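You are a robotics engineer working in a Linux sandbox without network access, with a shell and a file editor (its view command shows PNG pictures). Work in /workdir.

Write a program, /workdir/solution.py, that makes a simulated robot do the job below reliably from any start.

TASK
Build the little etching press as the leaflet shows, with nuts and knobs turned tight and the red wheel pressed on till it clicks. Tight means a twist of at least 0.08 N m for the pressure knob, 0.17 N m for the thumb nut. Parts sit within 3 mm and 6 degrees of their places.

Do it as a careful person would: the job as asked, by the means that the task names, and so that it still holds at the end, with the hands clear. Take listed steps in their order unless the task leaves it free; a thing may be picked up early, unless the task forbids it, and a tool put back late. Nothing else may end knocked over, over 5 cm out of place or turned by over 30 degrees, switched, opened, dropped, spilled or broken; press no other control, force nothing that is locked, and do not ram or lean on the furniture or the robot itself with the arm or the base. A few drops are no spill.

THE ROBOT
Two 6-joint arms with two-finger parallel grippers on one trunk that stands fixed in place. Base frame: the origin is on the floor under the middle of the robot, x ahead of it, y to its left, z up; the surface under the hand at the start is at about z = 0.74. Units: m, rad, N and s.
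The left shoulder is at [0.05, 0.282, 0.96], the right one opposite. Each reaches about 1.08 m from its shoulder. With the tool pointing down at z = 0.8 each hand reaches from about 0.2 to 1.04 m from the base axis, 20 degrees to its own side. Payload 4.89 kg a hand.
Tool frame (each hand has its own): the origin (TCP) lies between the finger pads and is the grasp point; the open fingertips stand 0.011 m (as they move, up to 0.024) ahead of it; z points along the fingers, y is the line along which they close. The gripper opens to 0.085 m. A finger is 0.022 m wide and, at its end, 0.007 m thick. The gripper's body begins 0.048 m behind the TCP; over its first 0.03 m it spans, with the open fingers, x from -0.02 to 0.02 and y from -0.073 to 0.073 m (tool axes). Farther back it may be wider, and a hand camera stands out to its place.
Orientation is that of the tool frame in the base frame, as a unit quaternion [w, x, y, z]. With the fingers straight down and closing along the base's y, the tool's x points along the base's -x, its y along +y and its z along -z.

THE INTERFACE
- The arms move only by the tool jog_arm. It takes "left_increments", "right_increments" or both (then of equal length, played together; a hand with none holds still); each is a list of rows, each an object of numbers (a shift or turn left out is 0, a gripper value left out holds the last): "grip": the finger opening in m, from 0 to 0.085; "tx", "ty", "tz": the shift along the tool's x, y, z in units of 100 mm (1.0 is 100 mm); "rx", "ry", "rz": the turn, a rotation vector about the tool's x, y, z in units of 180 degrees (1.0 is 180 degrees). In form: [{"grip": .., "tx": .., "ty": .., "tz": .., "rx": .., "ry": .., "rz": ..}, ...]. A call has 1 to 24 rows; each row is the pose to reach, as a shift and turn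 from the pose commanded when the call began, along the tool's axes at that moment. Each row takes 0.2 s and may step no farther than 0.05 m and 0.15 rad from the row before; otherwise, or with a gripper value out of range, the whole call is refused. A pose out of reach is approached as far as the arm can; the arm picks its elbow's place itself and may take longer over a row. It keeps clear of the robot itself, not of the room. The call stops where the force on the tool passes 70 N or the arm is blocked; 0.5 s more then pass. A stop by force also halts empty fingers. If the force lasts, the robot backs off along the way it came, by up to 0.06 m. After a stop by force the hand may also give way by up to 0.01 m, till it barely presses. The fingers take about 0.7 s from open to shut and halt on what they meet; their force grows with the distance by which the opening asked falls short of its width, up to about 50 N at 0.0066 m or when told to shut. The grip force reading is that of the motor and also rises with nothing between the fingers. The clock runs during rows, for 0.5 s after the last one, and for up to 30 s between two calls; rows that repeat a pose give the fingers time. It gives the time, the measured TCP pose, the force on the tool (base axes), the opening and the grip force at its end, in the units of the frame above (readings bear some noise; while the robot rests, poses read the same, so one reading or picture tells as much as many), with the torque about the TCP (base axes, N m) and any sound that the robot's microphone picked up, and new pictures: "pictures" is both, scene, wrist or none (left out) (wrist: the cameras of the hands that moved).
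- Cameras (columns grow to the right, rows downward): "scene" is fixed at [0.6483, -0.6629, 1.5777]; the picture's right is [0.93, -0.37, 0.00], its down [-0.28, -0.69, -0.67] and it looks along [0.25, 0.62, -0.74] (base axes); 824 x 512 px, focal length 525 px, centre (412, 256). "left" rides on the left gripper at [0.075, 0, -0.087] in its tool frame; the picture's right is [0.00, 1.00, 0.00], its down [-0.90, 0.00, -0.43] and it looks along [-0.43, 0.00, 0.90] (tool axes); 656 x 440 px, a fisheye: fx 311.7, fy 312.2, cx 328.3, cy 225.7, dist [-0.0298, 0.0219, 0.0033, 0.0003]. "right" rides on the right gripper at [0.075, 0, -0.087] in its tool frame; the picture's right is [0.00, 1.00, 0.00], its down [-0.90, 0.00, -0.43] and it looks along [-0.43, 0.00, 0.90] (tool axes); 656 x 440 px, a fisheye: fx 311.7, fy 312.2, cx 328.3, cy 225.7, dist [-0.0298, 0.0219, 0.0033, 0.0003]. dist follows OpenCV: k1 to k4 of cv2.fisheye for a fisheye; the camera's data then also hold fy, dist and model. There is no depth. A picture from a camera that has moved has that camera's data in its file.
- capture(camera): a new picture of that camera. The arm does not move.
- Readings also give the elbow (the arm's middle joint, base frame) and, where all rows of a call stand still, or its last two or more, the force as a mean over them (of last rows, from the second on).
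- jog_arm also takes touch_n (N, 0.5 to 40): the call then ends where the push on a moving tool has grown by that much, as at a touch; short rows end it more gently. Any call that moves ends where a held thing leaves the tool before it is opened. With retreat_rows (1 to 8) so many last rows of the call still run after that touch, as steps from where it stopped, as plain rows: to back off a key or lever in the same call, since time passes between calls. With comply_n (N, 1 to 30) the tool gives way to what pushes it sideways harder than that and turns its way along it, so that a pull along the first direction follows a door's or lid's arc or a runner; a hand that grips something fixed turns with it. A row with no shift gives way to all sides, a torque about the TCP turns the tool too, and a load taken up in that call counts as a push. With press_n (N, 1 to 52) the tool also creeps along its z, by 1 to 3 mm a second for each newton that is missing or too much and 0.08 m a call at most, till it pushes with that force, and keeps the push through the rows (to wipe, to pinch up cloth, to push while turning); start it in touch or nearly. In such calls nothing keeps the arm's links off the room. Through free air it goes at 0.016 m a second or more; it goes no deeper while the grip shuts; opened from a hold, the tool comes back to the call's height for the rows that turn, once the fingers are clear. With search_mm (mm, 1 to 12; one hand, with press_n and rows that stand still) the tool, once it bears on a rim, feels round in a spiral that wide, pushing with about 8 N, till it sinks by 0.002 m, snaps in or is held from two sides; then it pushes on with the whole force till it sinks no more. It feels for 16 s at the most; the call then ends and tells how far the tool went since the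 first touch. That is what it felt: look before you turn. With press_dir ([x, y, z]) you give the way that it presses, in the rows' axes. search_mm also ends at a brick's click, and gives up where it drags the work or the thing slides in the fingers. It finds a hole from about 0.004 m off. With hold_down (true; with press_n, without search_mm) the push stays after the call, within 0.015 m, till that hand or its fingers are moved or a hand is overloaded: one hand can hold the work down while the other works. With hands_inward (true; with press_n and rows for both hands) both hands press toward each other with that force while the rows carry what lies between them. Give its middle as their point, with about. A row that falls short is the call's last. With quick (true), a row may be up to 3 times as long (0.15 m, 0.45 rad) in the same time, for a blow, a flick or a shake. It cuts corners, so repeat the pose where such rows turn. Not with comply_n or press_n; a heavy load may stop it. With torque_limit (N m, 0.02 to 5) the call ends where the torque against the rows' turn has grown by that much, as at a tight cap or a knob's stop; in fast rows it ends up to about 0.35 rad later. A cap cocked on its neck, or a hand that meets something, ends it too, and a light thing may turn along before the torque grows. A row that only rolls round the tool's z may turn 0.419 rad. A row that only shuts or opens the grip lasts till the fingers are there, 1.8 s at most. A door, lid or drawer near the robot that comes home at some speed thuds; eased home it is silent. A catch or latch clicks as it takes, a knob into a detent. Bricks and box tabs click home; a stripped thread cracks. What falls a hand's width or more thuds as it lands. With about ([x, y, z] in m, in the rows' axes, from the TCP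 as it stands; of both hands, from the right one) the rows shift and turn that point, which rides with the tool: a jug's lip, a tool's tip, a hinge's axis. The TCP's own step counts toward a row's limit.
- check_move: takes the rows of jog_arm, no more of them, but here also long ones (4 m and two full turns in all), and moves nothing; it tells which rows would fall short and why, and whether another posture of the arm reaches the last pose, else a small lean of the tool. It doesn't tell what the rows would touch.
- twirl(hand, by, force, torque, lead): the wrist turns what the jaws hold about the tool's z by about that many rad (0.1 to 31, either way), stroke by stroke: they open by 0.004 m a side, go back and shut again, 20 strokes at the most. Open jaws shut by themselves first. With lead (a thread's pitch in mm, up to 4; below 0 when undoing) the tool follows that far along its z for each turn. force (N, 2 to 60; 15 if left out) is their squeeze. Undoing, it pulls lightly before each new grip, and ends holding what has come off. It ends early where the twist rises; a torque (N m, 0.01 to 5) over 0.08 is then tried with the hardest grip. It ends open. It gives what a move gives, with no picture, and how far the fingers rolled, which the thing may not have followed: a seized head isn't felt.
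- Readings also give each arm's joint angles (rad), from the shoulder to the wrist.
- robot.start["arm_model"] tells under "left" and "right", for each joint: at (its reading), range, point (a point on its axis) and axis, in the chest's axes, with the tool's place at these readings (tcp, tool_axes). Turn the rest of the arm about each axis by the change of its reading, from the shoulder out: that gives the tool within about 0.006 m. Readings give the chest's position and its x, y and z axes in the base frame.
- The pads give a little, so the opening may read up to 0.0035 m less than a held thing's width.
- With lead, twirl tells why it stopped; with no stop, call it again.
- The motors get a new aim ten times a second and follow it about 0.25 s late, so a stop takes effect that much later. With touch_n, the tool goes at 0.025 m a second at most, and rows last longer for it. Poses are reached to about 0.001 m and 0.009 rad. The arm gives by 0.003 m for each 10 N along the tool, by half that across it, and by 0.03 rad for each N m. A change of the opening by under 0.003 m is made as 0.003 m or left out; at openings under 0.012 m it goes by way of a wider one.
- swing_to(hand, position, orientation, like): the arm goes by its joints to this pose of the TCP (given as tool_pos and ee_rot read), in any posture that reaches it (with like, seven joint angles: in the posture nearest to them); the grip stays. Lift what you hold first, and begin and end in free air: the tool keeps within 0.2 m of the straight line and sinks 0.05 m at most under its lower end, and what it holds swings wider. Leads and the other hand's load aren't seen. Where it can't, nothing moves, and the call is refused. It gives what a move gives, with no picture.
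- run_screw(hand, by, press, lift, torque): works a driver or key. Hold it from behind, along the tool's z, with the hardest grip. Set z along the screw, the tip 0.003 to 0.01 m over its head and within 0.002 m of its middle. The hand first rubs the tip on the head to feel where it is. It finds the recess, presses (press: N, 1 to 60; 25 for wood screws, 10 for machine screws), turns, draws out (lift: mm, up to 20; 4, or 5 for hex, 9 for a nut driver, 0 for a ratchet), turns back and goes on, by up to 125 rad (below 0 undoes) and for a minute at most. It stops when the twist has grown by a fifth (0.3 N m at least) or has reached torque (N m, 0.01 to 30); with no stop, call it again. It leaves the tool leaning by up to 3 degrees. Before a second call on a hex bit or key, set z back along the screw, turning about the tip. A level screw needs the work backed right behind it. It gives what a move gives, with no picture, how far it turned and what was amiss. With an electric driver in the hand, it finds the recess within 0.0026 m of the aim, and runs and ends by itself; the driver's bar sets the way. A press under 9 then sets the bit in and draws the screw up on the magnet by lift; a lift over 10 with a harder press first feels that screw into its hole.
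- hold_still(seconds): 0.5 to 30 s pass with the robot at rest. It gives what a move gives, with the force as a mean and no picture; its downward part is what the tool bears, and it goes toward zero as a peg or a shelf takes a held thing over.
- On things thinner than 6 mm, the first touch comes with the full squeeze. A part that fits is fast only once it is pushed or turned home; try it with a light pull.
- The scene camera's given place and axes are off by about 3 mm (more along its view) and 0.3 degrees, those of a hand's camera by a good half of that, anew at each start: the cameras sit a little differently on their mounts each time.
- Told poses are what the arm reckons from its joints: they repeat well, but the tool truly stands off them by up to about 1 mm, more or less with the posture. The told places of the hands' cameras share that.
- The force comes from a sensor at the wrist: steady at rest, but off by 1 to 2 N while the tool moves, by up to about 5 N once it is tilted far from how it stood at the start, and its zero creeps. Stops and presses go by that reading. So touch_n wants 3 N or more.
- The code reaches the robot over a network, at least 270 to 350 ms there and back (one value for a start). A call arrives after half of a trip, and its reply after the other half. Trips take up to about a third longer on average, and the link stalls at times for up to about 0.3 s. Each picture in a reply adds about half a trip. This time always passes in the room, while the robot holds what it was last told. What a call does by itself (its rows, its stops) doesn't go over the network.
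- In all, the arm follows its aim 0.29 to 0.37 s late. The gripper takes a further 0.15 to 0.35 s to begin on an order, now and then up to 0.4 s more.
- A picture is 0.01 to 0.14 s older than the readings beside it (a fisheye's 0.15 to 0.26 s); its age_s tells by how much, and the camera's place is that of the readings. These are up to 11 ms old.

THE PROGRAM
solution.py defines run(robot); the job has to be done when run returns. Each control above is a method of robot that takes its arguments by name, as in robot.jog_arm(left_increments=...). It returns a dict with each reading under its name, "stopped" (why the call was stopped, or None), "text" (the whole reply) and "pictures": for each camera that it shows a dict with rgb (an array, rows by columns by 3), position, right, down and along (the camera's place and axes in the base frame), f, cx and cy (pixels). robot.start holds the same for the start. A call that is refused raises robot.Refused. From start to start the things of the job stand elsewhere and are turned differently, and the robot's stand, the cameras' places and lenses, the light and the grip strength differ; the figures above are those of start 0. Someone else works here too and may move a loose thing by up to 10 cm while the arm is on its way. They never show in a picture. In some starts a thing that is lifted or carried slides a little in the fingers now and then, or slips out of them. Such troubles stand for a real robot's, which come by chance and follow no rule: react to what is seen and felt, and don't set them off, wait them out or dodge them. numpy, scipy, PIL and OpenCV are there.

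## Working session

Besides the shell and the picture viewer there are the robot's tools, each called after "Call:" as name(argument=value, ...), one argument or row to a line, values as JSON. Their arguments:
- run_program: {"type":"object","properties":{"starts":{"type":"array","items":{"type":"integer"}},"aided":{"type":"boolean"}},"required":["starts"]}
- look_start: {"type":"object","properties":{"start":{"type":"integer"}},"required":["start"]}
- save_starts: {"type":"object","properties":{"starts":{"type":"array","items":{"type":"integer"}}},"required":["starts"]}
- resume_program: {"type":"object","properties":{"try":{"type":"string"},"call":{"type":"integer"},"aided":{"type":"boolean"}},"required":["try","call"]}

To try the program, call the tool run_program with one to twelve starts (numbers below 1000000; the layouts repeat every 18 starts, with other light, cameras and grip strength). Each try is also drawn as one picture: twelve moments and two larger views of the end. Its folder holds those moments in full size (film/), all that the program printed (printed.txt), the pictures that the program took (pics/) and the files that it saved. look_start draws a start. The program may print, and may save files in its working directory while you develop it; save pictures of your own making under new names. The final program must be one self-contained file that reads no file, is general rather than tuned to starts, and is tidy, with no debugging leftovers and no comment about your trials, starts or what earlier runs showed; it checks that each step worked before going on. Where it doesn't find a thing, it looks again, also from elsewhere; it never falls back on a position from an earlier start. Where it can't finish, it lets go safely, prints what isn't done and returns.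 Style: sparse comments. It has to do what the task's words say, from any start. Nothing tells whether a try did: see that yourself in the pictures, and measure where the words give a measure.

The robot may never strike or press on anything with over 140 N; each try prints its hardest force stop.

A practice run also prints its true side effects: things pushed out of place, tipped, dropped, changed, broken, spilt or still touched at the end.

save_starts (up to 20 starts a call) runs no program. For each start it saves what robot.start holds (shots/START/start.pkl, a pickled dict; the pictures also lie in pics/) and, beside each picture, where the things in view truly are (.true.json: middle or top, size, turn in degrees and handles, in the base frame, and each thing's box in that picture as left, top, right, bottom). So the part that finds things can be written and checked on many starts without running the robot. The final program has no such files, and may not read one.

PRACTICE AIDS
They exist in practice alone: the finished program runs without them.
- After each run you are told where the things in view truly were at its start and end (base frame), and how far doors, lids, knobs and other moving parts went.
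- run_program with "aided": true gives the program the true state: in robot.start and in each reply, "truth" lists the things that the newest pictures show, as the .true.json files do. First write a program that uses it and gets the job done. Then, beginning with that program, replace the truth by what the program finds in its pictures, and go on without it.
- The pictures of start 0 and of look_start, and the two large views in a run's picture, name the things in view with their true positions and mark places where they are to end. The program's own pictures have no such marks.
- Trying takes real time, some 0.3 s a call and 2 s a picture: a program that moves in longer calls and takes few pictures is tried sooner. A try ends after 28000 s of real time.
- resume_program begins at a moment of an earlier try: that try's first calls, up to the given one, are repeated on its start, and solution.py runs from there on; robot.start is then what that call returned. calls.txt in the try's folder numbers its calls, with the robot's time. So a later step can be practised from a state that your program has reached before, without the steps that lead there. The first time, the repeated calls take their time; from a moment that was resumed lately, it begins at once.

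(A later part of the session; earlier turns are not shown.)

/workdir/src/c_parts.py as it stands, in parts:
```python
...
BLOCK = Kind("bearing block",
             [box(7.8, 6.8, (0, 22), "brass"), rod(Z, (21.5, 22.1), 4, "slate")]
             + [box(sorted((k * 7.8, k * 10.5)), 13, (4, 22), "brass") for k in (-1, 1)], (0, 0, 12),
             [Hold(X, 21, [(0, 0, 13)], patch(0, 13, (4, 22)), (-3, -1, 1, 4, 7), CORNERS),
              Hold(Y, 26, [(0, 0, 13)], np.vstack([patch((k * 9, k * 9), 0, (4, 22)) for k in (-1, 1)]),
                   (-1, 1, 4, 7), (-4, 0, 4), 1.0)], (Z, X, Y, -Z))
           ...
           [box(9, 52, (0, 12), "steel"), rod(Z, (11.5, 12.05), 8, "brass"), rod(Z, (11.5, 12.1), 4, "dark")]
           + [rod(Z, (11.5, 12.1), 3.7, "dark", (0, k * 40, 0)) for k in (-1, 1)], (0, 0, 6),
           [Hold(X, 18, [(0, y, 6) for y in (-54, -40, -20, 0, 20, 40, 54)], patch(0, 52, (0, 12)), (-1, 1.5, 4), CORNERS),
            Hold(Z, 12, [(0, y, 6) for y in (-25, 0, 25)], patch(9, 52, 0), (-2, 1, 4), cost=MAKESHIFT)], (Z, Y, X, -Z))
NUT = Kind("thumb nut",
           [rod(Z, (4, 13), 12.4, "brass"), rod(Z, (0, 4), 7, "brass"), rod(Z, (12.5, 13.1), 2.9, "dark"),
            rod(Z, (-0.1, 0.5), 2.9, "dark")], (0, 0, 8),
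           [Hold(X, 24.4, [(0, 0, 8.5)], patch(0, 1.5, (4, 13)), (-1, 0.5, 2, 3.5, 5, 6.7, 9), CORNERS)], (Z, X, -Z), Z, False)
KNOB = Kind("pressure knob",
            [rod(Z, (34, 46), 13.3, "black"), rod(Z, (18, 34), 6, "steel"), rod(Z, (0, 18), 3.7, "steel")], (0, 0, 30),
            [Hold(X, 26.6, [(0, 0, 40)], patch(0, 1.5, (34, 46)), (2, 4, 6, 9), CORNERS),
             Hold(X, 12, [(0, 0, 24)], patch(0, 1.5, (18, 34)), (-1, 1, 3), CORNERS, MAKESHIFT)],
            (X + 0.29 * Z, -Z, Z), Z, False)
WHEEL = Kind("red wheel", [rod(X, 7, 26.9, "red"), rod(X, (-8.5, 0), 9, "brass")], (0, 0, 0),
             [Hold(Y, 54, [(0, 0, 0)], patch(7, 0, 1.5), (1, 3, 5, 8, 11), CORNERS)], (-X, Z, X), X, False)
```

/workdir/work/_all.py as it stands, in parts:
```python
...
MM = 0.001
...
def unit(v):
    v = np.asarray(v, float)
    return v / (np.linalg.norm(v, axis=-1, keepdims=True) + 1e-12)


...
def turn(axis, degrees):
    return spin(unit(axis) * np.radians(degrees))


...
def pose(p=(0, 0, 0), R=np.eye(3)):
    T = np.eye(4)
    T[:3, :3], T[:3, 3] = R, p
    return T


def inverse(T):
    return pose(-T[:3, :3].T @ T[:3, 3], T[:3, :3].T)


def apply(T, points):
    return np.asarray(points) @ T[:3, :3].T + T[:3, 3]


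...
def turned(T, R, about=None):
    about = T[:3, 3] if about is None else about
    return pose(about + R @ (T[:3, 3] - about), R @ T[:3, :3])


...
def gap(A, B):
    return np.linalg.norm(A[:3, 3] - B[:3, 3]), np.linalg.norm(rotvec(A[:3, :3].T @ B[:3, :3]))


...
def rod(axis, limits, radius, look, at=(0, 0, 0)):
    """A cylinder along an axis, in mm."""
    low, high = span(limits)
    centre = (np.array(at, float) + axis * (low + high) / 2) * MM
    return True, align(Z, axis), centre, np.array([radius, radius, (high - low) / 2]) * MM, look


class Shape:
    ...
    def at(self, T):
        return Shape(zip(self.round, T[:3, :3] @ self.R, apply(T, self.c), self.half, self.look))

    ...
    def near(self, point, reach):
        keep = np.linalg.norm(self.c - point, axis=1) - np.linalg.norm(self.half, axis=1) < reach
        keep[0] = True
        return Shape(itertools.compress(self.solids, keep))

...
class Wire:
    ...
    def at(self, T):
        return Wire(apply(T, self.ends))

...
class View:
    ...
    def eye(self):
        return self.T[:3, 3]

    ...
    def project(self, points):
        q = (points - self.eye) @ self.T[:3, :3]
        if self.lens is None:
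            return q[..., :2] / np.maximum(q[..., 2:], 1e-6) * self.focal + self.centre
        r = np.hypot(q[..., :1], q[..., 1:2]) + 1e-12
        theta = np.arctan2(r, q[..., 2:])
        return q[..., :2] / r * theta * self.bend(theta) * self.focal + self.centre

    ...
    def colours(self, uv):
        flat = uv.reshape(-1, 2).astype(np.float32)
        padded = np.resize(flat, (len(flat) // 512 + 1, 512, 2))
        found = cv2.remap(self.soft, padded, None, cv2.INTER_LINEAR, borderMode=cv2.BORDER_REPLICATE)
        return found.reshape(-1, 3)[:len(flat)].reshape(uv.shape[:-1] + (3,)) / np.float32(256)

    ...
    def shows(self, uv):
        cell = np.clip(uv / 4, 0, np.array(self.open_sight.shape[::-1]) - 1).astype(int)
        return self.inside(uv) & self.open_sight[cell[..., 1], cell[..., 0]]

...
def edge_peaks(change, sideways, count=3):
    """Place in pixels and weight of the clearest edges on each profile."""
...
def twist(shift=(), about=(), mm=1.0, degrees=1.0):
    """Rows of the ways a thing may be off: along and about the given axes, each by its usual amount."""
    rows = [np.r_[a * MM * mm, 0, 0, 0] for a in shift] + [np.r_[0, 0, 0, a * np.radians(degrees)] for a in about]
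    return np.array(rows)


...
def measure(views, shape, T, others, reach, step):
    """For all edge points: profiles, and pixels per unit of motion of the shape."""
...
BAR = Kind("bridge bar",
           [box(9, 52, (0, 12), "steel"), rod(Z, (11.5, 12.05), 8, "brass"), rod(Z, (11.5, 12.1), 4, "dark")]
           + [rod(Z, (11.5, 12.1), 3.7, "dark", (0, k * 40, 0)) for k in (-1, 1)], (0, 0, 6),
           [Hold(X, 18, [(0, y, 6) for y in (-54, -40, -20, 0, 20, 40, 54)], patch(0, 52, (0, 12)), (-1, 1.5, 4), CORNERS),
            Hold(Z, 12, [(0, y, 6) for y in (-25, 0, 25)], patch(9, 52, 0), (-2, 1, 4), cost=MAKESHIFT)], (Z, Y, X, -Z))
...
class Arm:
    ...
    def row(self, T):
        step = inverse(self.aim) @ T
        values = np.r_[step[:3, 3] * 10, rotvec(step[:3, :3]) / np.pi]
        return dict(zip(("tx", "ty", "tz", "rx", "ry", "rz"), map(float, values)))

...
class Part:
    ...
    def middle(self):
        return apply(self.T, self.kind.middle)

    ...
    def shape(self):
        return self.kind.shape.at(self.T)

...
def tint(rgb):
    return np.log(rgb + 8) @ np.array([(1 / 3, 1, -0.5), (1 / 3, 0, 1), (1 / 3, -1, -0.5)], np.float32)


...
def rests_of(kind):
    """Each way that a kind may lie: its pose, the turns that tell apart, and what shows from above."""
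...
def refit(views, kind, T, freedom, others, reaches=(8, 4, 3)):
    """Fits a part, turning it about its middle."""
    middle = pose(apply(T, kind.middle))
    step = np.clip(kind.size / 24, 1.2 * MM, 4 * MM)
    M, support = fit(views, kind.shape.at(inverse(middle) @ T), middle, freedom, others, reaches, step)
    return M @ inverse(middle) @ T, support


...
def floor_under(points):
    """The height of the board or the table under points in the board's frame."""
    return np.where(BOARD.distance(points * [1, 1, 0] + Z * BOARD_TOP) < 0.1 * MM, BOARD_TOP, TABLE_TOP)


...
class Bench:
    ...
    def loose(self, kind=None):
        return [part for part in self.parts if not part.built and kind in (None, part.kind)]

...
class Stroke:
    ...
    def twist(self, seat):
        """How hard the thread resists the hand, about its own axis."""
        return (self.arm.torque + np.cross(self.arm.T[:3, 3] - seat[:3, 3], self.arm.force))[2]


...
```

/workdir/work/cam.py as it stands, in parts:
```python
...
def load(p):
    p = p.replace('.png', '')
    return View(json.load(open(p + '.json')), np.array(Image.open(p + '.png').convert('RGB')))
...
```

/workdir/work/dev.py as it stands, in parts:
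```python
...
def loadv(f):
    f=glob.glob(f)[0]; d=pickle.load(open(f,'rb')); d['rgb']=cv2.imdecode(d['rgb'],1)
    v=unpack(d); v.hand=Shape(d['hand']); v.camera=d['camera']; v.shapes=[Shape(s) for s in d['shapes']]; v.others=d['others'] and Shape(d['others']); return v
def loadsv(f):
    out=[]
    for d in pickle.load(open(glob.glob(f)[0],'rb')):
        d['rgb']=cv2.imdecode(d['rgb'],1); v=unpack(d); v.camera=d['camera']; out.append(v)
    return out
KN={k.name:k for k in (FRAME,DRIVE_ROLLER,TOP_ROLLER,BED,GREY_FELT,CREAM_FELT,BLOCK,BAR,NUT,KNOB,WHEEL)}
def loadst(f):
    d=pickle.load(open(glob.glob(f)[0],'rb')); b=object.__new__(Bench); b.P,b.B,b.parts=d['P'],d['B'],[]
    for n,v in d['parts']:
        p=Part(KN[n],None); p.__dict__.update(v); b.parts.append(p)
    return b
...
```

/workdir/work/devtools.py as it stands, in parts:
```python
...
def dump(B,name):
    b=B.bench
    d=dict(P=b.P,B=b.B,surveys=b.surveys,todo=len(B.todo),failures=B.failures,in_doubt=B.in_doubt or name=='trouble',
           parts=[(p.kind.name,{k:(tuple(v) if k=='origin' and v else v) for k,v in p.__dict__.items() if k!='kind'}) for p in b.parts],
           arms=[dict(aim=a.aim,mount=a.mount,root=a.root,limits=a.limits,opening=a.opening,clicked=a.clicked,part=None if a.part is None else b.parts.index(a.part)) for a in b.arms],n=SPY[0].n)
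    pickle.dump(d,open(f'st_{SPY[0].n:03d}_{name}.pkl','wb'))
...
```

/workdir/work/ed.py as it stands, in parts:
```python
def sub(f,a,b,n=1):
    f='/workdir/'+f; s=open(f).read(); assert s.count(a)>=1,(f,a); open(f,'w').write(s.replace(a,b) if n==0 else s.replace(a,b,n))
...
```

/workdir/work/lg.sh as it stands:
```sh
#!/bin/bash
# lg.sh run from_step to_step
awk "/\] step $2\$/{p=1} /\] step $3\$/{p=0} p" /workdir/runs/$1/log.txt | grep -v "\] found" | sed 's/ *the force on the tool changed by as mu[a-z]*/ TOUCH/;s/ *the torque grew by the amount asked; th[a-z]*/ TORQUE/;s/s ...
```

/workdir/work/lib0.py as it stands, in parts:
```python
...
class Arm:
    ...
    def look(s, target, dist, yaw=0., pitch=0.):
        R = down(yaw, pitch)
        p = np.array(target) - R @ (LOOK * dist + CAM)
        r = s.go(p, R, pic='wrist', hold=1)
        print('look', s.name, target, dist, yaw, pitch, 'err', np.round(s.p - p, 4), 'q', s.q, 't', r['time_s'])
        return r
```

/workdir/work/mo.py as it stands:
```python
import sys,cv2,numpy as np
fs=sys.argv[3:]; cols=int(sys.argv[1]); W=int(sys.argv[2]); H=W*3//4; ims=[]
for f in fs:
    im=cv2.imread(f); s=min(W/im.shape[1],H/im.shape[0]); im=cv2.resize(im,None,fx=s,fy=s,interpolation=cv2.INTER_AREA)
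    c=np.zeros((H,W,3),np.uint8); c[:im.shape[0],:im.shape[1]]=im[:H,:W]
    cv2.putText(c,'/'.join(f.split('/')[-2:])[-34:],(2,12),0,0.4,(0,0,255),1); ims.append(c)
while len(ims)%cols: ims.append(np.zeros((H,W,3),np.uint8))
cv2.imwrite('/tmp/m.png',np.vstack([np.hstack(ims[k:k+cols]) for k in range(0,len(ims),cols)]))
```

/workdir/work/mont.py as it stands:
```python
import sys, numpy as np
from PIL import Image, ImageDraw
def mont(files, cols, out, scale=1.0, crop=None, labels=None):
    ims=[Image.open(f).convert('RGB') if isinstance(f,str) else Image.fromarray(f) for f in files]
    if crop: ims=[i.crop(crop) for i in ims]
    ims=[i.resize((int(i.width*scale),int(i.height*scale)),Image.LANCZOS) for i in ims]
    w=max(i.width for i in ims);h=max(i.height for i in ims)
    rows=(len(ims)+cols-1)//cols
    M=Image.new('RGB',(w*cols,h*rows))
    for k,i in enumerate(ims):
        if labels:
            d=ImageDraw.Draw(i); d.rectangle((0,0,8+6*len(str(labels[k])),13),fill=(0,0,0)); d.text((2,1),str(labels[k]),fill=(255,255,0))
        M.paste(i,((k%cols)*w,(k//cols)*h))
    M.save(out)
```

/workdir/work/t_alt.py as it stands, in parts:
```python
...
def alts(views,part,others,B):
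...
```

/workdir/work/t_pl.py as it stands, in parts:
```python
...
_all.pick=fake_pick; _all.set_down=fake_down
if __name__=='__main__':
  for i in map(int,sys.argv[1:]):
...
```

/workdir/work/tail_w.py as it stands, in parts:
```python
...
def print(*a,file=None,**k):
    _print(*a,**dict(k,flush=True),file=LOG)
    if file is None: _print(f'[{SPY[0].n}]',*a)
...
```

```bash
cd /workdir/work; export OMP_NUM_THREADS=1 OPENBLAS_NUM_THREADS=1; ./lg.sh 030_start46 7 9 | grep -v "\] press"; python3 - <<'EOF'
from dev import *
b=loadst('/workdir/runs/030_start1071/st_255_step*'); p=b.loose(BAR)[0]
views=sum((loadsv(f'/workdir/runs/030_start1071/survey_{n}*') for n in (224,255,275)),[])
vs=[v for v in views if v.shows(v.project(p.middle[None]))[0]]
sc=lambda v,s: s*unit(v.eye-p.middle)@p.T[:3,2]/np.linalg.norm(v.eye-p.middle)**1.5
ims=[]
for s in (1,-1):
    for v in sorted(vs,key=lambda v:-sc(v,s))[:2]:
        u=v.project(p.middle[None])[0].astype(int); im=v.rgb[max(0,u[1]-65):u[1]+65,max(0,u[0]-65):u[0]+65]
        ims.append(cv2.resize(im,(390,390),interpolation=cv2.INTER_CUBIC))
Image.fromarray(np.hstack(ims)).save('/tmp/m.png')
EOF
```

```text
[136 425s] step 7
[136 425s] plan bearing block 2.38 left [30, 30] [ 0.   17.85 31.91] [37, 28]
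[139 438s] hover bearing block 0.63 [ 0.39 -0.76  0.  ] 0.71
[142 444s] closed 21.20 21.00 [ 0.59  0.34 -0.82] [1.  1.2 2.5]
bearing block: the left arm was the held thing left the tool
[144 449s] trouble
[164 504s] stock 11 11 ['bearing block']
[164 504s] step 7
[164 504s] plan bearing block 2.71 right [30, 30] [ 0.   17.85 31.91] [37, 28]
[165 530s] hover bearing block 0.71 [0.34 0.32 0.  ] 0.16
[168 535s] closed 21.20 21.00 [ 0.56 -0.49  0.1 ] [-1.1 -1.7 -0.6]
[170 543s] held 0.59 0.59 [0.39 0.01 0.72] [-0.03 -0.33  0.03]
[172 548s] lowered TOUCH [ 0.7  -0.11  0.06] [-0.5  0.9  0.7] [-0.05  0.11  0.05]
[175 550s] inspect 0.53 [0.   0.   0.19] 0.00
[175 550s] step 8
[175 550s] aside bearing block 3.87 right [np.float64(44.999928414198656), np.float64(45.0000000000696)] [ -54.   -360.39    1.  ]
[177 567s] hover bearing block 0.41 [ 0.66 -0.13  0.  ] 0.48
[177 567s] rests 0.41
[180 575s] closed 21.20 21.00 [ 0.07 -0.12 -0.14] [1.4 2.5 3.1]
[183 587s] held 0.69 0.61 [-3.39  0.24  4.03] [-0.03  7.3   0.04]
[185 592s] lowered None [-0.23  0.1  -1.99] [-1.  -0.7  3.8] [ 0.29  0.15 -0.03]
[187 595s] plan bearing block 3.82 right [52, 38] [ 0.   21.54 30.82] [37, 28]
[188 602s] hover bearing block 0.60 [ 2.48 -4.84  0.  ] 0.19
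bearing block: it is not where it was
[188 602s] trouble
[208 657s] stock 10 10 ['bearing block', 'thumb nut']
[208 657s] step 8
[208 657s] plan bearing block 3.82 right [52, 38] [  0.   -21.54  30.82] [37, 28]
[209 687s] hover bearing block 0.45 [-0.03 -0.09  0.  ] 1.65
[209 687s] rests 0.55
[212 695s] closed 21.20 21.00 [ 0.45 -0.41  0.44] [-1.  -1.2 -2. ]
[215 706s] held 0.50 0.41 [-5.31 -0.28  4.8 ] [ 0.02  7.99 -0.02]
[217 710s] lowered TOUCH [ 0.71 -0.16 27.76] [-0.3  0.4  0. ] [ 0.02  0.   -0.01]
[218 712s] lowered TOUCH [ 1.11 -0.56 27.66] [0.2 0.3 0.2] [0.03 0.05 0.05]
[219 719s] searched [-0.69  3.54 17.36] [-0.4  0.5 -0.2] it sank and bears again, or is held from two sides
[220 720s] lowered TOUCH [-0.59  3.44 17.36] [ 0.2  1.1 -0.1] [0.03 0.04 0.07]
[221 721s] lowered TOUCH [-0.69  3.44 17.36] [ 0.7  1.5 -0.2] [-0.04  0.04  0.02]
[222 728s] searched [-1.39  3.54 16.86] [ 1.1  1.3 -0.5] it sank and bears again, or is held from two sides
[223 730s] lowered TOUCH [-0.99  3.54 16.86] [1.4 0.7 0.3] [0.03 0.08 0.06]
[225 732s] held 0.52 0.52 [-0.87  0.11 -0.4 ] [-0.01  4.02  0.  ]
[227 736s] lowered TOUCH [-0.23 -0.14 29.37] [-0.3  0.4 -0.3] [ 0.1   0.   -0.01]
[228 737s] lowered TOUCH [-0.23 -0.24 29.37] [0.  0.5 0.4] [0.06 0.02 0.02]
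[229 742s] searched [-0.13  2.76 18.47] [ 0.1  0.7 -0.1] it sank and bears again, or is held from two sides
[230 743s] lowered TOUCH [-0.13  2.66 18.47] [0.3 0.8 0.9] [0.04 0.03 0.05]
[231 744s] lowered TOUCH [-0.13  2.66 18.47] [ 0.5  0.6 -0.1] [0.01 0.03 0.01]
[232 762s] searched [ 0.77  5.36 17.07] [-12.   -7.5   8.3] None
[233 763s] lowered TOUCH [ 0.97  5.56 16.57] [-0.4  0.2  0. ] [ 0.11  0.02 -0.03]
[234 765s] lowered TOUCH [ 0.67  5.46 16.57] [-0.5  0.5 -0.4] [0.15 0.04 0.  ]
[236 768s] held 0.55 0.55 [-1.47 -0.09 -0.43] [-0.01  0.69  0.04]
[238 771s] lowered TOUCH [ 1.04  0.36 28.34] [-0.5 -0.1  0.4] [ 0.08 -0.02 -0.03]
[239 772s] lowered TOUCH [ 0.64  0.06 28.24] [-0.1  0.   0. ] [0.13 0.01 0.03]
[240 780s] searched [ 0.14  4.86 17.54] [ 0.7  0.8 -0.7] it sank and bears again, or is held from two sides
[241 782s] lowered TOUCH [ 0.24  4.86 17.54] [-0.1  0.7 -0.2] [ 0.01 -0.01  0.01]
[242 783s] lowered TOUCH [ 0.34  4.76 17.44] [0.1 0.5 0. ] [0.06 0.04 0.05]
[243 789s] searched [-1.06  5.06 17.14] [ 1.   1.4 -0.6] it sank and bears again, or is held from two sides
[244 790s] lowered TOUCH [-0.66  4.86 16.94] [ 1.1  0.  -0.3] [0.09 0.02 0.03]
[246 793s] held 0.56 0.56 [-0.49  0.04  0.01] [ 0.01  0.57 -0.02]
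[248 797s] lowered TOUCH [-0.37 -0.02 29.39] [ 0.1 -0.1  0.1] [0.09 0.04 0.04]
[249 798s] lowered TOUCH [-0.27 -0.22 29.39] [-0.2  0.2 -0.4] [ 0.11  0.01 -0.01]
[250 805s] searched [-0.47  5.78 16.99] [ 0.7  0.5 -0.5] it sank and bears again, or is held from two sides
[251 806s] lowered TOUCH [-0.37  5.78 16.79] [ 0.   0.6 -1.2] [0.14 0.   0.01]
[252 808s] lowered TOUCH [-0.37  5.88 16.59] [ 0.4  0.3 -0.4] [0.11 0.   0.03]
[253 814s] searched [-1.27  5.78 16.29] [ 1.   1.2 -1.1] it sank and bears again, or is held from two sides
[254 815s] lowered TOUCH [-0.97  5.78 16.19] [ 0.9  0.8 -0.6] [0.08 0.   0.04]
bearing block: it does not go in
[255 816s] trouble
[257 826s] held 0.57 0.57 [-1.54  0.4   0.58] [-0.05  1.45  0.02]
[259 830s] lowered TOUCH [-0.26  0.2  -0.91] [-0.8 -0.9 -0.4] [ 0.24  0.05 -0.11]
[281 888s] stock 10 10 ['bearing block']
[281 888s] step 8
[281 888s] plan bearing block 3.88 right [52, 38] [  0.   -21.54  30.82] [37, 28]
[282 912s] hover bearing block 0.55 [ 1.11 -2.85  0.  ] 0.52
[285 917s] closed 21.20 21.00 [-0.28  0.1  -0.34] [-1.  -0.8 -2.1]
[288 928s] held 0.46 0.46 [0.   0.17 0.65] [-0.03  1.71  0.01]
[290 932s] lowered TOUCH [-0.57  0.42  3.35] [0.8 0.2 0.7] [0.01 0.03 0.02]
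[291 934s] lowered TOUCH [-0.57  0.32  3.25] [0.7 0.3 0.9] [0.02 0.03 0.02]
[292 951s] searched [-1.67 -0.88  2.25] [3.2 2.2 5. ] None
[293 953s] lowered TOUCH [-1.57 -0.88  2.35] [1. 2. 1.] [-0.02  0.01  0.02]
[294 970s] searched [ 0.43 -1.08  1.95] [-2.8  0.8  7.5] None
[295 972s] lowered TOUCH [ 0.63 -1.08  2.15] [0.5 0.4 0.5] [0.14 0.04 0.04]
[298 975s] inspect 0.50 [ 0.    0.   -2.12] 0.00
```

View /tmp/m.png

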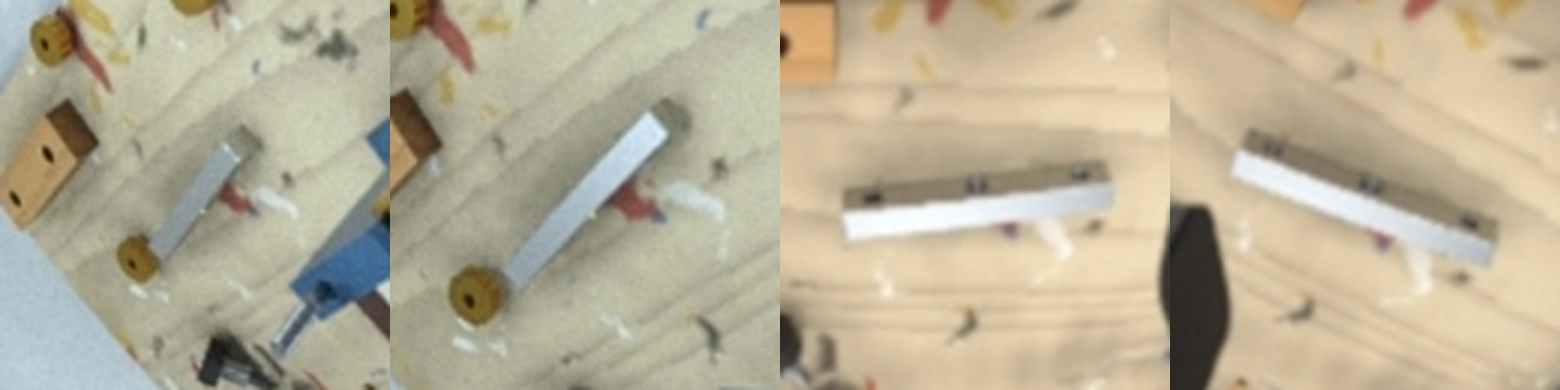

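```bash
cd /workdir/runs/030_start46; python3 ../../work/mo.py 4 390 o_165*hover* o_177*hover* o_183*held* o_188*hover* o_209*hover* o_282*hover* o_288*held* o_298*inspect*
```

```text
(no output)
```

View /tmp/m.png

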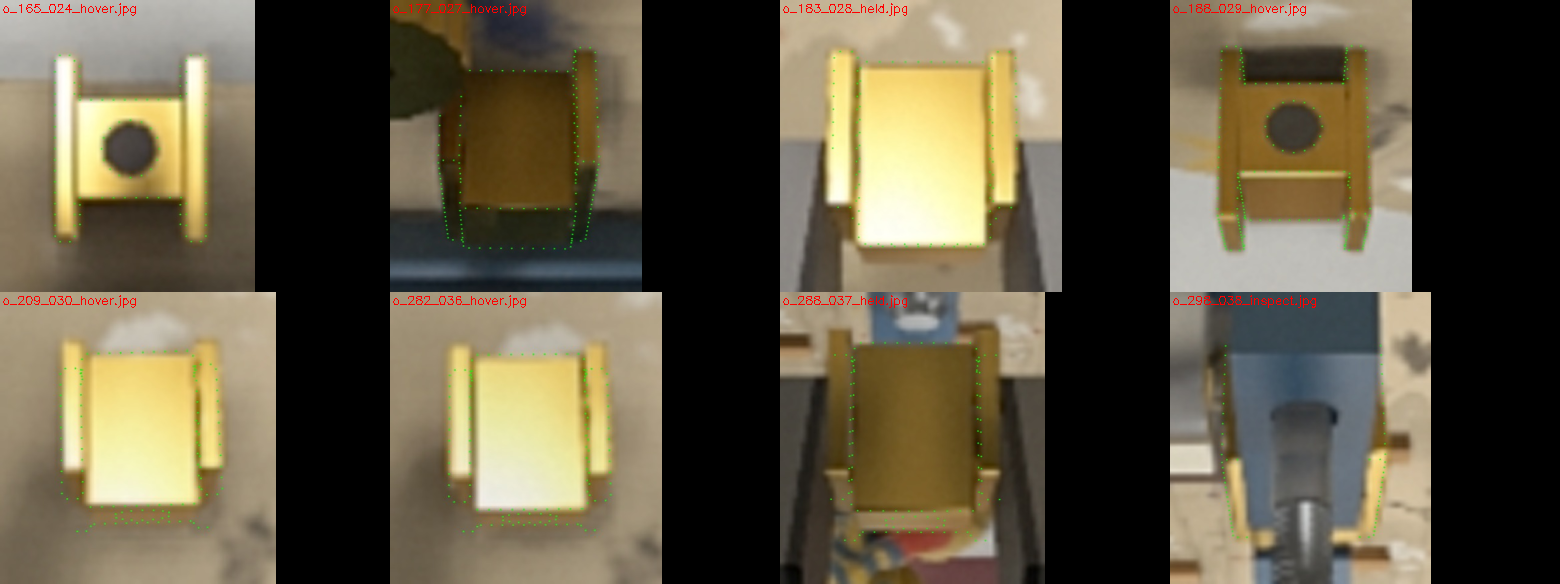

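```bash
cd /workdir/work; python3 - <<'EOF'
from ed import *
sub('src/c_parts.py','''           + [rod(Z, (11.5, 12.1), 3.7, "dark", (0, k * 40, 0)) for k in (-1, 1)], (0, 0, 6),''','''           + [rod(Z, (11.5, 12.1), 3.7, "dark", (0, k * 40, 0)) for k in (-1, 1)]
           + [rod(Z, (-0.1, 0.5), 3.7, "dark", (0, k * 40, 0)) for k in (-1, 0, 1)], (0, 0, 6),''')
EOF
cat > t_hov.py <<'EOF'
from dev import *
import re,scipy.linalg
def hovers(pat,what='hover'):
    for d in sorted(glob.glob('/workdir/runs/'+pat)):
        fs=sorted(glob.glob(d+f'/v_*_{what}.pkl'))
        if not fs: continue
        B=pickle.load(open(sorted(glob.glob(d+'/st_*'))[-1],'rb'))['B']
        for f in fs:
            v=loadv(f); s=v.shapes[0]
            kind=min(KN.values(),key=lambda k:np.abs(k.shape.half[0]-s.half[0]).sum()*(1 if k is not KNOB else .1)+(k.shape.look[0]!=s.look[0])+0.001*(k.name.endswith('roller') and len(k.shape.solids)!=len(s.solids)))
            R=s.R[0]@kind.shape.R[0].T; j=-1 if kind is KNOB else 0
            T=pose(s.c[j]-R@kind.shape.c[j],R)
            yield f.split('runs/')[1].replace('_start',':').replace('/v_',':')[:-4].rsplit('_',2)[0],v,Part(kind,T),B
def marks(views,part,others):
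    M=pose(part.middle); found=measure(views,part.kind.shape.at(inverse(M)@part.T),M,others,3,1.5*MM)
    if not found: return np.zeros(1),np.ones((1,6))
    place,weight=edge_peaks(*found[:2]); return (weight*np.exp(-place**2/2)).max(1),found[2]
def firm(e,J):
    J=J[:,:2]; return scipy.linalg.eigvalsh((J.T*e)@J,J.T@J+1e-6*np.eye(2))[0]
if __name__=='__main__':
  out=[]
  for tag,v,p,B in hovers(sys.argv[1]):
    others=v.others.near(p.middle,0.25); e,J=marks([v],p,others); row=dict(tag=tag,kind=p.kind.name,side=p.side_up,mean=e.mean(),n=len(e),firm=firm(e,J),T=p.T)
    if p.kind in (BLOCK,BAR,NUT,KNOB,WHEEL):
        middle=apply(inverse(B),p.middle[None]); ground=middle[0]*[1,1,0]+Z*floor_under(middle)[0]; alts=[]
        for T,yaws,*_ in rests_of(p.kind):
            for yaw in np.arange(0,yaws[-1]+1,15 if p.kind.size<0.06 else 6):
                S=B@pose(ground,turn(Z,yaw))@T
                if p.kind is BAR and abs(S[:3,1]@p.T[:3,1])<0.99: continue
                q=Part(p.kind,refit([v],p.kind,S,twist((X,Y),(Z,),3,6),others,(12,6,3))[0])
                if min(gap(q.T@A,p.T)[1] for A in p.kind.alike)>0.7:
                    e2,J2=marks([v],q,others); alts.append((q.side_up,e2.mean(),len(e2),firm(e2,J2)))
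        row['alts']=alts
    out.append(row)
  pickle.dump(out,open(sys.argv[2],'wb'))
EOF
export OMP_NUM_THREADS=1 OPENBLAS_NUM_THREADS=1; python3 -c "import dev"; (timeout 570 python3 t_hov.py '02[14]_*' /tmp/h1.pkl) & sleep 2; time timeout 570 python3 t_hov.py '0[23][90]_*' /tmp/h2.pkl; wait; ls -la /tmp/h?.pkl
```

```text
-rw-r--r-- 1 agent agent 337451 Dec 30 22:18 /tmp/h1.pkl
-rw-r--r-- 1 agent agent 542940 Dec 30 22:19 /tmp/h2.pkl
real	6m1.610s
user	9m58.407s
sys	0m1.219s
```

```bash
cd /workdir/work; cat > t_hov2.py <<'EOF'
import pickle,numpy as np,collections
R=pickle.load(open('/tmp/h1.pkl','rb'))+pickle.load(open('/tmp/h2.pkl','rb'))
G=collections.defaultdict(list)
for r in R: G[r['kind']].append(r)
for k,v in G.items():
    v.sort(key=lambda r:r['firm']); print(k,len(v),'med %.2f/%.2f'%(np.median([r['firm'] for r in v]),np.median([r['mean'] for r in v])),' '.join('%.2f/%.2f(%s)'%(r['firm'],r['mean'],r['tag'][1:]) for r in v[:7]))
th=0.25
for k,v in G.items():
    v=[r for r in v if r.get('alts')]
    for r in v:
        r['s']=(r['mean']-th)*r['n']; r['b']=max(r['alts'],key=lambda a:(a[1]-th)*a[2]); r['d']=((r['b'][1]-th)*r['b'][2]-r['s'])/r['n']
    v.sort(key=lambda r:-r['d'])
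    if v: print(k); [print('   %s side %d %.2f n%d -> side %d %.2f n%d  d=%.3f'%(r['tag'],r['side'],r['mean'],r['n'],*r['b'][:3],r['d'])) for r in v[:9] if r['d']>-0.04]
EOF
python3 t_hov2.py
```

```text
side frame 83 med 0.47/0.68 0.24/0.55(24:43:022) 0.34/0.64(24:43:085) 0.34/0.64(24:43:033) 0.37/0.63(24:43:059) 0.38/0.62(29:1048:033) 0.38/0.69(29:50:033) 0.39/0.70(29:1075:034)
drive roller 50 med 0.31/0.36 0.25/0.31(30:1050:047) 0.26/0.29(21:10:050) 0.27/0.35(20:21:053) 0.27/0.28(24:37:050) 0.27/0.34(24:39:053) 0.28/0.31(24:42:049) 0.28/0.33(29:1007:047)
press bed 40 med 0.64/0.70 0.52/0.70(24:37:062) 0.53/0.74(30:46:063) 0.54/0.55(30:1050:108) 0.55/0.67(24:41:058) 0.56/0.57(29:1048:060) 0.57/0.65(21:5:064) 0.57/0.71(21:10:063)
grey felt 41 med 0.55/0.57 0.38/0.43(29:1048:073) 0.39/0.51(21:5:134) 0.41/0.44(24:43:136) 0.42/0.44(21:7:087) 0.44/0.47(24:37:078) 0.45/0.50(24:38:103) 0.46/0.48(21:5:195)
cream felt 41 med 0.68/0.71 0.03/0.35(30:48:091) 0.43/0.60(21:10:087) 0.46/0.62(24:41:084) 0.50/0.64(29:47:095) 0.55/0.64(29:1036:145) 0.55/0.61(24:37:100) 0.57/0.68(30:49:126)
top roller 36 med 0.37/0.41 0.27/0.34(24:40:101) 0.28/0.37(29:47:106) 0.31/0.35(21:10:098) 0.31/0.35(24:37:111) 0.31/0.41(21:7:113) 0.32/0.38(30:48:189) 0.32/0.37(24:38:129)
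bearing block 96 med 0.50/0.54 0.01/0.02(30:55:117) 0.01/0.03(24:38:142) 0.02/0.02(29:1036:170) 0.04/0.04(30:49:162) 0.17/0.28(24:45:182) 0.26/0.31(24:45:169) 0.29/0.45(30:46:209)
bridge bar 78 med 0.60/0.66 0.41/0.46(29:1048:140) 0.45/0.58(24:43:225) 0.47/0.50(29:47:162) 0.49/0.52(24:38:191) 0.49/0.59(30:1071:198) 0.51/0.64(24:38:203) 0.51/0.58(24:43:198)
thumb nut 111 med 0.49/0.53 0.32/0.37(29:1048:225) 0.33/0.36(24:38:330) 0.33/0.38(29:1048:286) 0.33/0.38(30:46:488) 0.34/0.38(24:37:234) 0.35/0.41(29:1048:170) 0.36/0.43(24:44:356)
pressure knob 55 med 0.54/0.57 0.09/0.18(24:38:501) 0.15/0.27(29:52:436) 0.16/0.30(24:39:460) 0.17/0.24(24:37:490) 0.17/0.30(20:21:540) 0.19/0.36(24:42:395) 0.25/0.34(24:40:367)
red wheel 28 med 0.69/0.70 0.58/0.59(29:52:478) 0.60/0.62(24:43:569) 0.60/0.63(24:39:500) 0.61/0.62(24:40:467) 0.63/0.65(29:47:516) 0.64/0.67(24:44:490) 0.64/0.66(29:1075:527)
bearing block
   024:45:182 side 2 0.28 n196 -> side 2 0.58 n208  d=0.320
   024:45:169 side 3 0.31 n175 -> side 1 0.53 n154  d=0.191
   030:55:117 side 0 0.02 n194 -> side 1 0.09 n156  d=0.103
   030:49:162 side 0 0.04 n190 -> side 1 0.14 n192  d=0.097
   030:48:263 side 3 0.45 n151 -> side 0 0.54 n147  d=0.080
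   029:1036:170 side 0 0.02 n186 -> side 2 0.04 n143  d=0.071
   024:38:142 side 0 0.03 n188 -> side 1 0.04 n145  d=0.059
   030:46:209 side 2 0.45 n126 -> side 2 0.54 n113  d=0.053
   030:48:243 side 1 0.57 n182 -> side 1 0.63 n166  d=0.027
bridge bar
   030:55:149 side 0 0.66 n269 -> side 3 0.74 n235  d=0.011
   024:41:132 side 0 0.64 n242 -> side 3 0.62 n259  d=0.005
   024:37:145 side 0 0.69 n269 -> side 3 0.75 n235  d=-0.004
   021:1:179 side 0 0.70 n269 -> side 3 0.74 n235  d=-0.019
thumb nut
   030:48:324 side 0 0.56 n101 -> side 1 0.52 n101  d=-0.035
pressure knob
   024:38:501 side 0 0.18 n117 -> side 2 0.21 n58  d=0.048
   024:37:490 side 0 0.24 n139 -> side 2 0.16 n69  d=-0.032
red wheel
   024:43:569 side 1 0.62 n183 -> side 1 0.72 n142  d=-0.006
```

```bash
cd /workdir/work; export OMP_NUM_THREADS=1 OPENBLAS_NUM_THREADS=1; ./lg.sh 030_start48 7 9 | grep -v "\] press" | cut -c1-110; cat > t_mark.py <<'EOF'
from t_hov import *
rows=[]
ring=lambda r,z,c=(0,0): np.array([(c[0]+r*np.cos(a),c[1]+r*np.sin(a),z) for a in np.arange(12)*np.pi/6])*MM
for tag,v,p,B in hovers('0[23]*'):
    if p.kind not in (BLOCK,BAR) or p.side_up not in (0,3): continue
    T=p.T if p.side_up==0 else turned(p.T,turn(p.T[:3,1],180),apply(p.T,[0,0,.011 if p.kind is BLOCK else .006]))
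    col=lambda q: np.median(tint(v.colours(v.project(apply(T,q)))),0)
    if p.kind is BLOCK: d=col(ring(2,22))-col(ring(5.7,22)); f=col(ring(5.2,22)[:6])-col(ring(5.7,22)[6:])
    else: d=col(ring(6,12))-col(np.vstack([ring(4,12,(0,k*15)) for k in (-1,1)])); f=col(ring(6,12,(0,22)))-col(ring(4,12,(0,14)))
    rows.append((p.kind.name,tag,p.side_up,d,f))
for k in ('bearing block','bridge bar'):
    r=sorted([x for x in rows if x[0]==k],key=lambda x:np.linalg.norm(x[3])); print(k,len(r))
    for x in r[:9]: print('  ',x[1:4])
    print('  median',np.median([x[3] for x in r],0),'false max',np.abs([x[4] for x in r]).max(0), 'min |warmth|',np.sort([abs(x[3][1]) for x in r])[:9])
EOF
python3 t_mark.py
```

```text
[201 722s] step 7
[201 722s] plan bearing block 1.96 right [22, 22] [ 0.    9.48 36.46] [37, 28]
[202 729s] hover bearing block 0.54 [-0.56  0.38  0.  ] 0.46
[205 734s] closed 21.10 21.00 [-0.26  0.59  0.9 ] [ 0.2 -1.4  0.7]
bearing block: the right arm was stopped in row 10 (right hand): the held thing left the tool
[207 741s] trouble
[228 802s] stock 11 11 ['bearing block']
[228 802s] step 7
[228 802s] plan bearing block 2.34 right [22, 22] [ 0.   -9.48 36.46] [37, 28]
[229 833s] hover bearing block 0.44 [0.   0.55 0.  ] 0.81
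[229 833s] rests 0.44
[232 840s] closed 21.10 21.00 [-0.08 -0.31 -0.08] [-0.3  0.7  0.4]
[235 856s] held 0.57 0.57 [-0.64 -0.03  0.45] [ 0.01  3.08 -0.09]
[237 861s] lowered None [ 0.51 -0.1  -1.01] [-1.   1.6  5.9] [-0.01  0.    0.  ]
[240 865s] inspect 0.55 [ 0.    0.   -1.75] 0.00
[240 865s] step 8
[240 865s] aside bearing block 5.96 left [np.float64(45.0000000000696), np.float64(44.999910517643286)] [-160.
[243 883s] hover bearing block 0.58 [ 0.09 -0.09  0.  ] 0.30
[246 889s] closed 26.00 26.00 [-0.79  0.22 -0.3 ] [-0.3 -0.1 -0.6]
[249 901s] held 0.58 0.58 [-1.24 -0.05  1.04] [0.   0.45 0.04]
[251 906s] lowered TOUCH [0.81 0.32 2.9 ] [-0.1  1.6  1.3] [-0.17 -0.05  0.19]
[252 907s] lowered TOUCH [0.81 0.32 2.9 ] [-0.7  1.4  2.1] [-0.14 -0.06  0.17]
[253 925s] searched [ 1.41 -2.98  3.  ] [3.3 5.  9.3] None
[254 926s] lowered TOUCH [-0.19 -3.28  2.9 ] [-0.1  1.7  2.7] [-0.16 -0.06  0.14]
[255 944s] searched [-0.69 -3.78  2.8 ] [ 1.1 -0.2 11.2] None
[256 946s] lowered TOUCH [-1.09 -3.28  2.8 ] [0.7 0.8 1.9] [-0.12 -0.08  0.15]
[258 949s] held 0.58 0.58 [-1.2  -0.01  0.64] [-0.04  0.9   0.07]
[260 953s] lowered TOUCH [-0.3   0.04  2.95] [-0.4  1.5  2.4] [-0.18 -0.11  0.2 ]
[262 956s] aside bearing block 5.99 left [np.float64(44.72680943776416), np.float64(45.000000000069576)] [-149
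[263 964s] hover bearing block 0.46 [5.68 1.71 0.  ] 0.14
[263 964s] rests 0.54
bearing block: it is not where it was
[263 964s] trouble
[283 1025s] stock 10 10 ['bearing block']
[283 1025s] step 8
[283 1025s] plan bearing block 1.24 right [0, 0] [ 0.   0.  38.3] [37, 28]
[284 1050s] hover bearing block 0.50 [-0.05  0.43  0.  ] 0.27
[287 1056s] closed 21.10 21.00 [0.17 0.22 0.23] [-0.2  0.4  0.6]
[289 1062s] held 0.52 0.52 [-0.09 -0.07  0.18] [ 0.07 -0.81  0.  ]
[291 1066s] lowered None [ 0.36  0.21 -0.92] [-1.3  0.   4.4] [-0.06 -0.11  0.  ]
[294 1070s] inspect 0.43 [ 0.    0.   -0.17] 0.00
bearing block 83
   ('030:55:117', np.int64(0), array([ 0.  , -0.01, -0.  ], dtype=float32))
   ('024:38:142', np.int64(0), array([-0.01, -0.  , -0.  ], dtype=float32))
   ('030:49:162', np.int64(0), array([ 0.01, -0.  ,  0.  ], dtype=float32))
   ('029:1036:170', np.int64(0), array([ 0.02, -0.  ,  0.  ], dtype=float32))
   ('024:45:169', np.int64(3), array([0.01, 0.04, 0.01], dtype=float32))
   ('030:46:177', np.int64(3), array([-0.1 , -0.03,  0.05], dtype=float32))
   ('030:48:263', np.int64(3), array([0.03, 0.14, 0.  ], dtype=float32))
   ('021:4:149', np.int64(0), array([-0.72,  0.12, -0.01], dtype=float32))
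   ('024:40:114', np.int64(0), array([-0.74,  0.18, -0.  ], dtype=float32))
  median [-0.32 -0.92 -0.25] false max [0.3  0.4  0.09] min |warmth| [0.   0.   0.   0.01 0.03 0.04 0.1  0.12 0.14]
bridge bar 78
   ('030:55:149', np.int64(0), array([-0.01,  0.03,  0.  ], dtype=float32))
   ('029:51:218', np.int64(0), array([-0.03,  0.1 ,  0.05], dtype=float32))
   ('030:53:137', np.int64(0), array([-0.04,  0.11,  0.04], dtype=float32))
   ('024:37:145', np.int64(0), array([-0.06,  0.12,  0.06], dtype=float32))
   ('029:1007:134', np.int64(0), array([-0.05,  0.13,  0.05], dtype=float32))
   ('021:1:179', np.int64(0), array([-0.05,  0.15,  0.08], dtype=float32))
   ('029:52:133', np.int64(0), array([-0.17,  0.42,  0.16], dtype=float32))
   ('021:11:209', np.int64(0), array([-0.11,  0.45,  0.17], dtype=float32))
   ('024:44:158', np.int64(0), array([-0.14,  0.45,  0.2 ], dtype=float32))
  median [-0.47  0.92  0.23] false max [0.28 0.03 0.01] min |warmth| [0.03 0.1  0.11 0.12 0.13 0.15 0.42 0.45 0.45]
```

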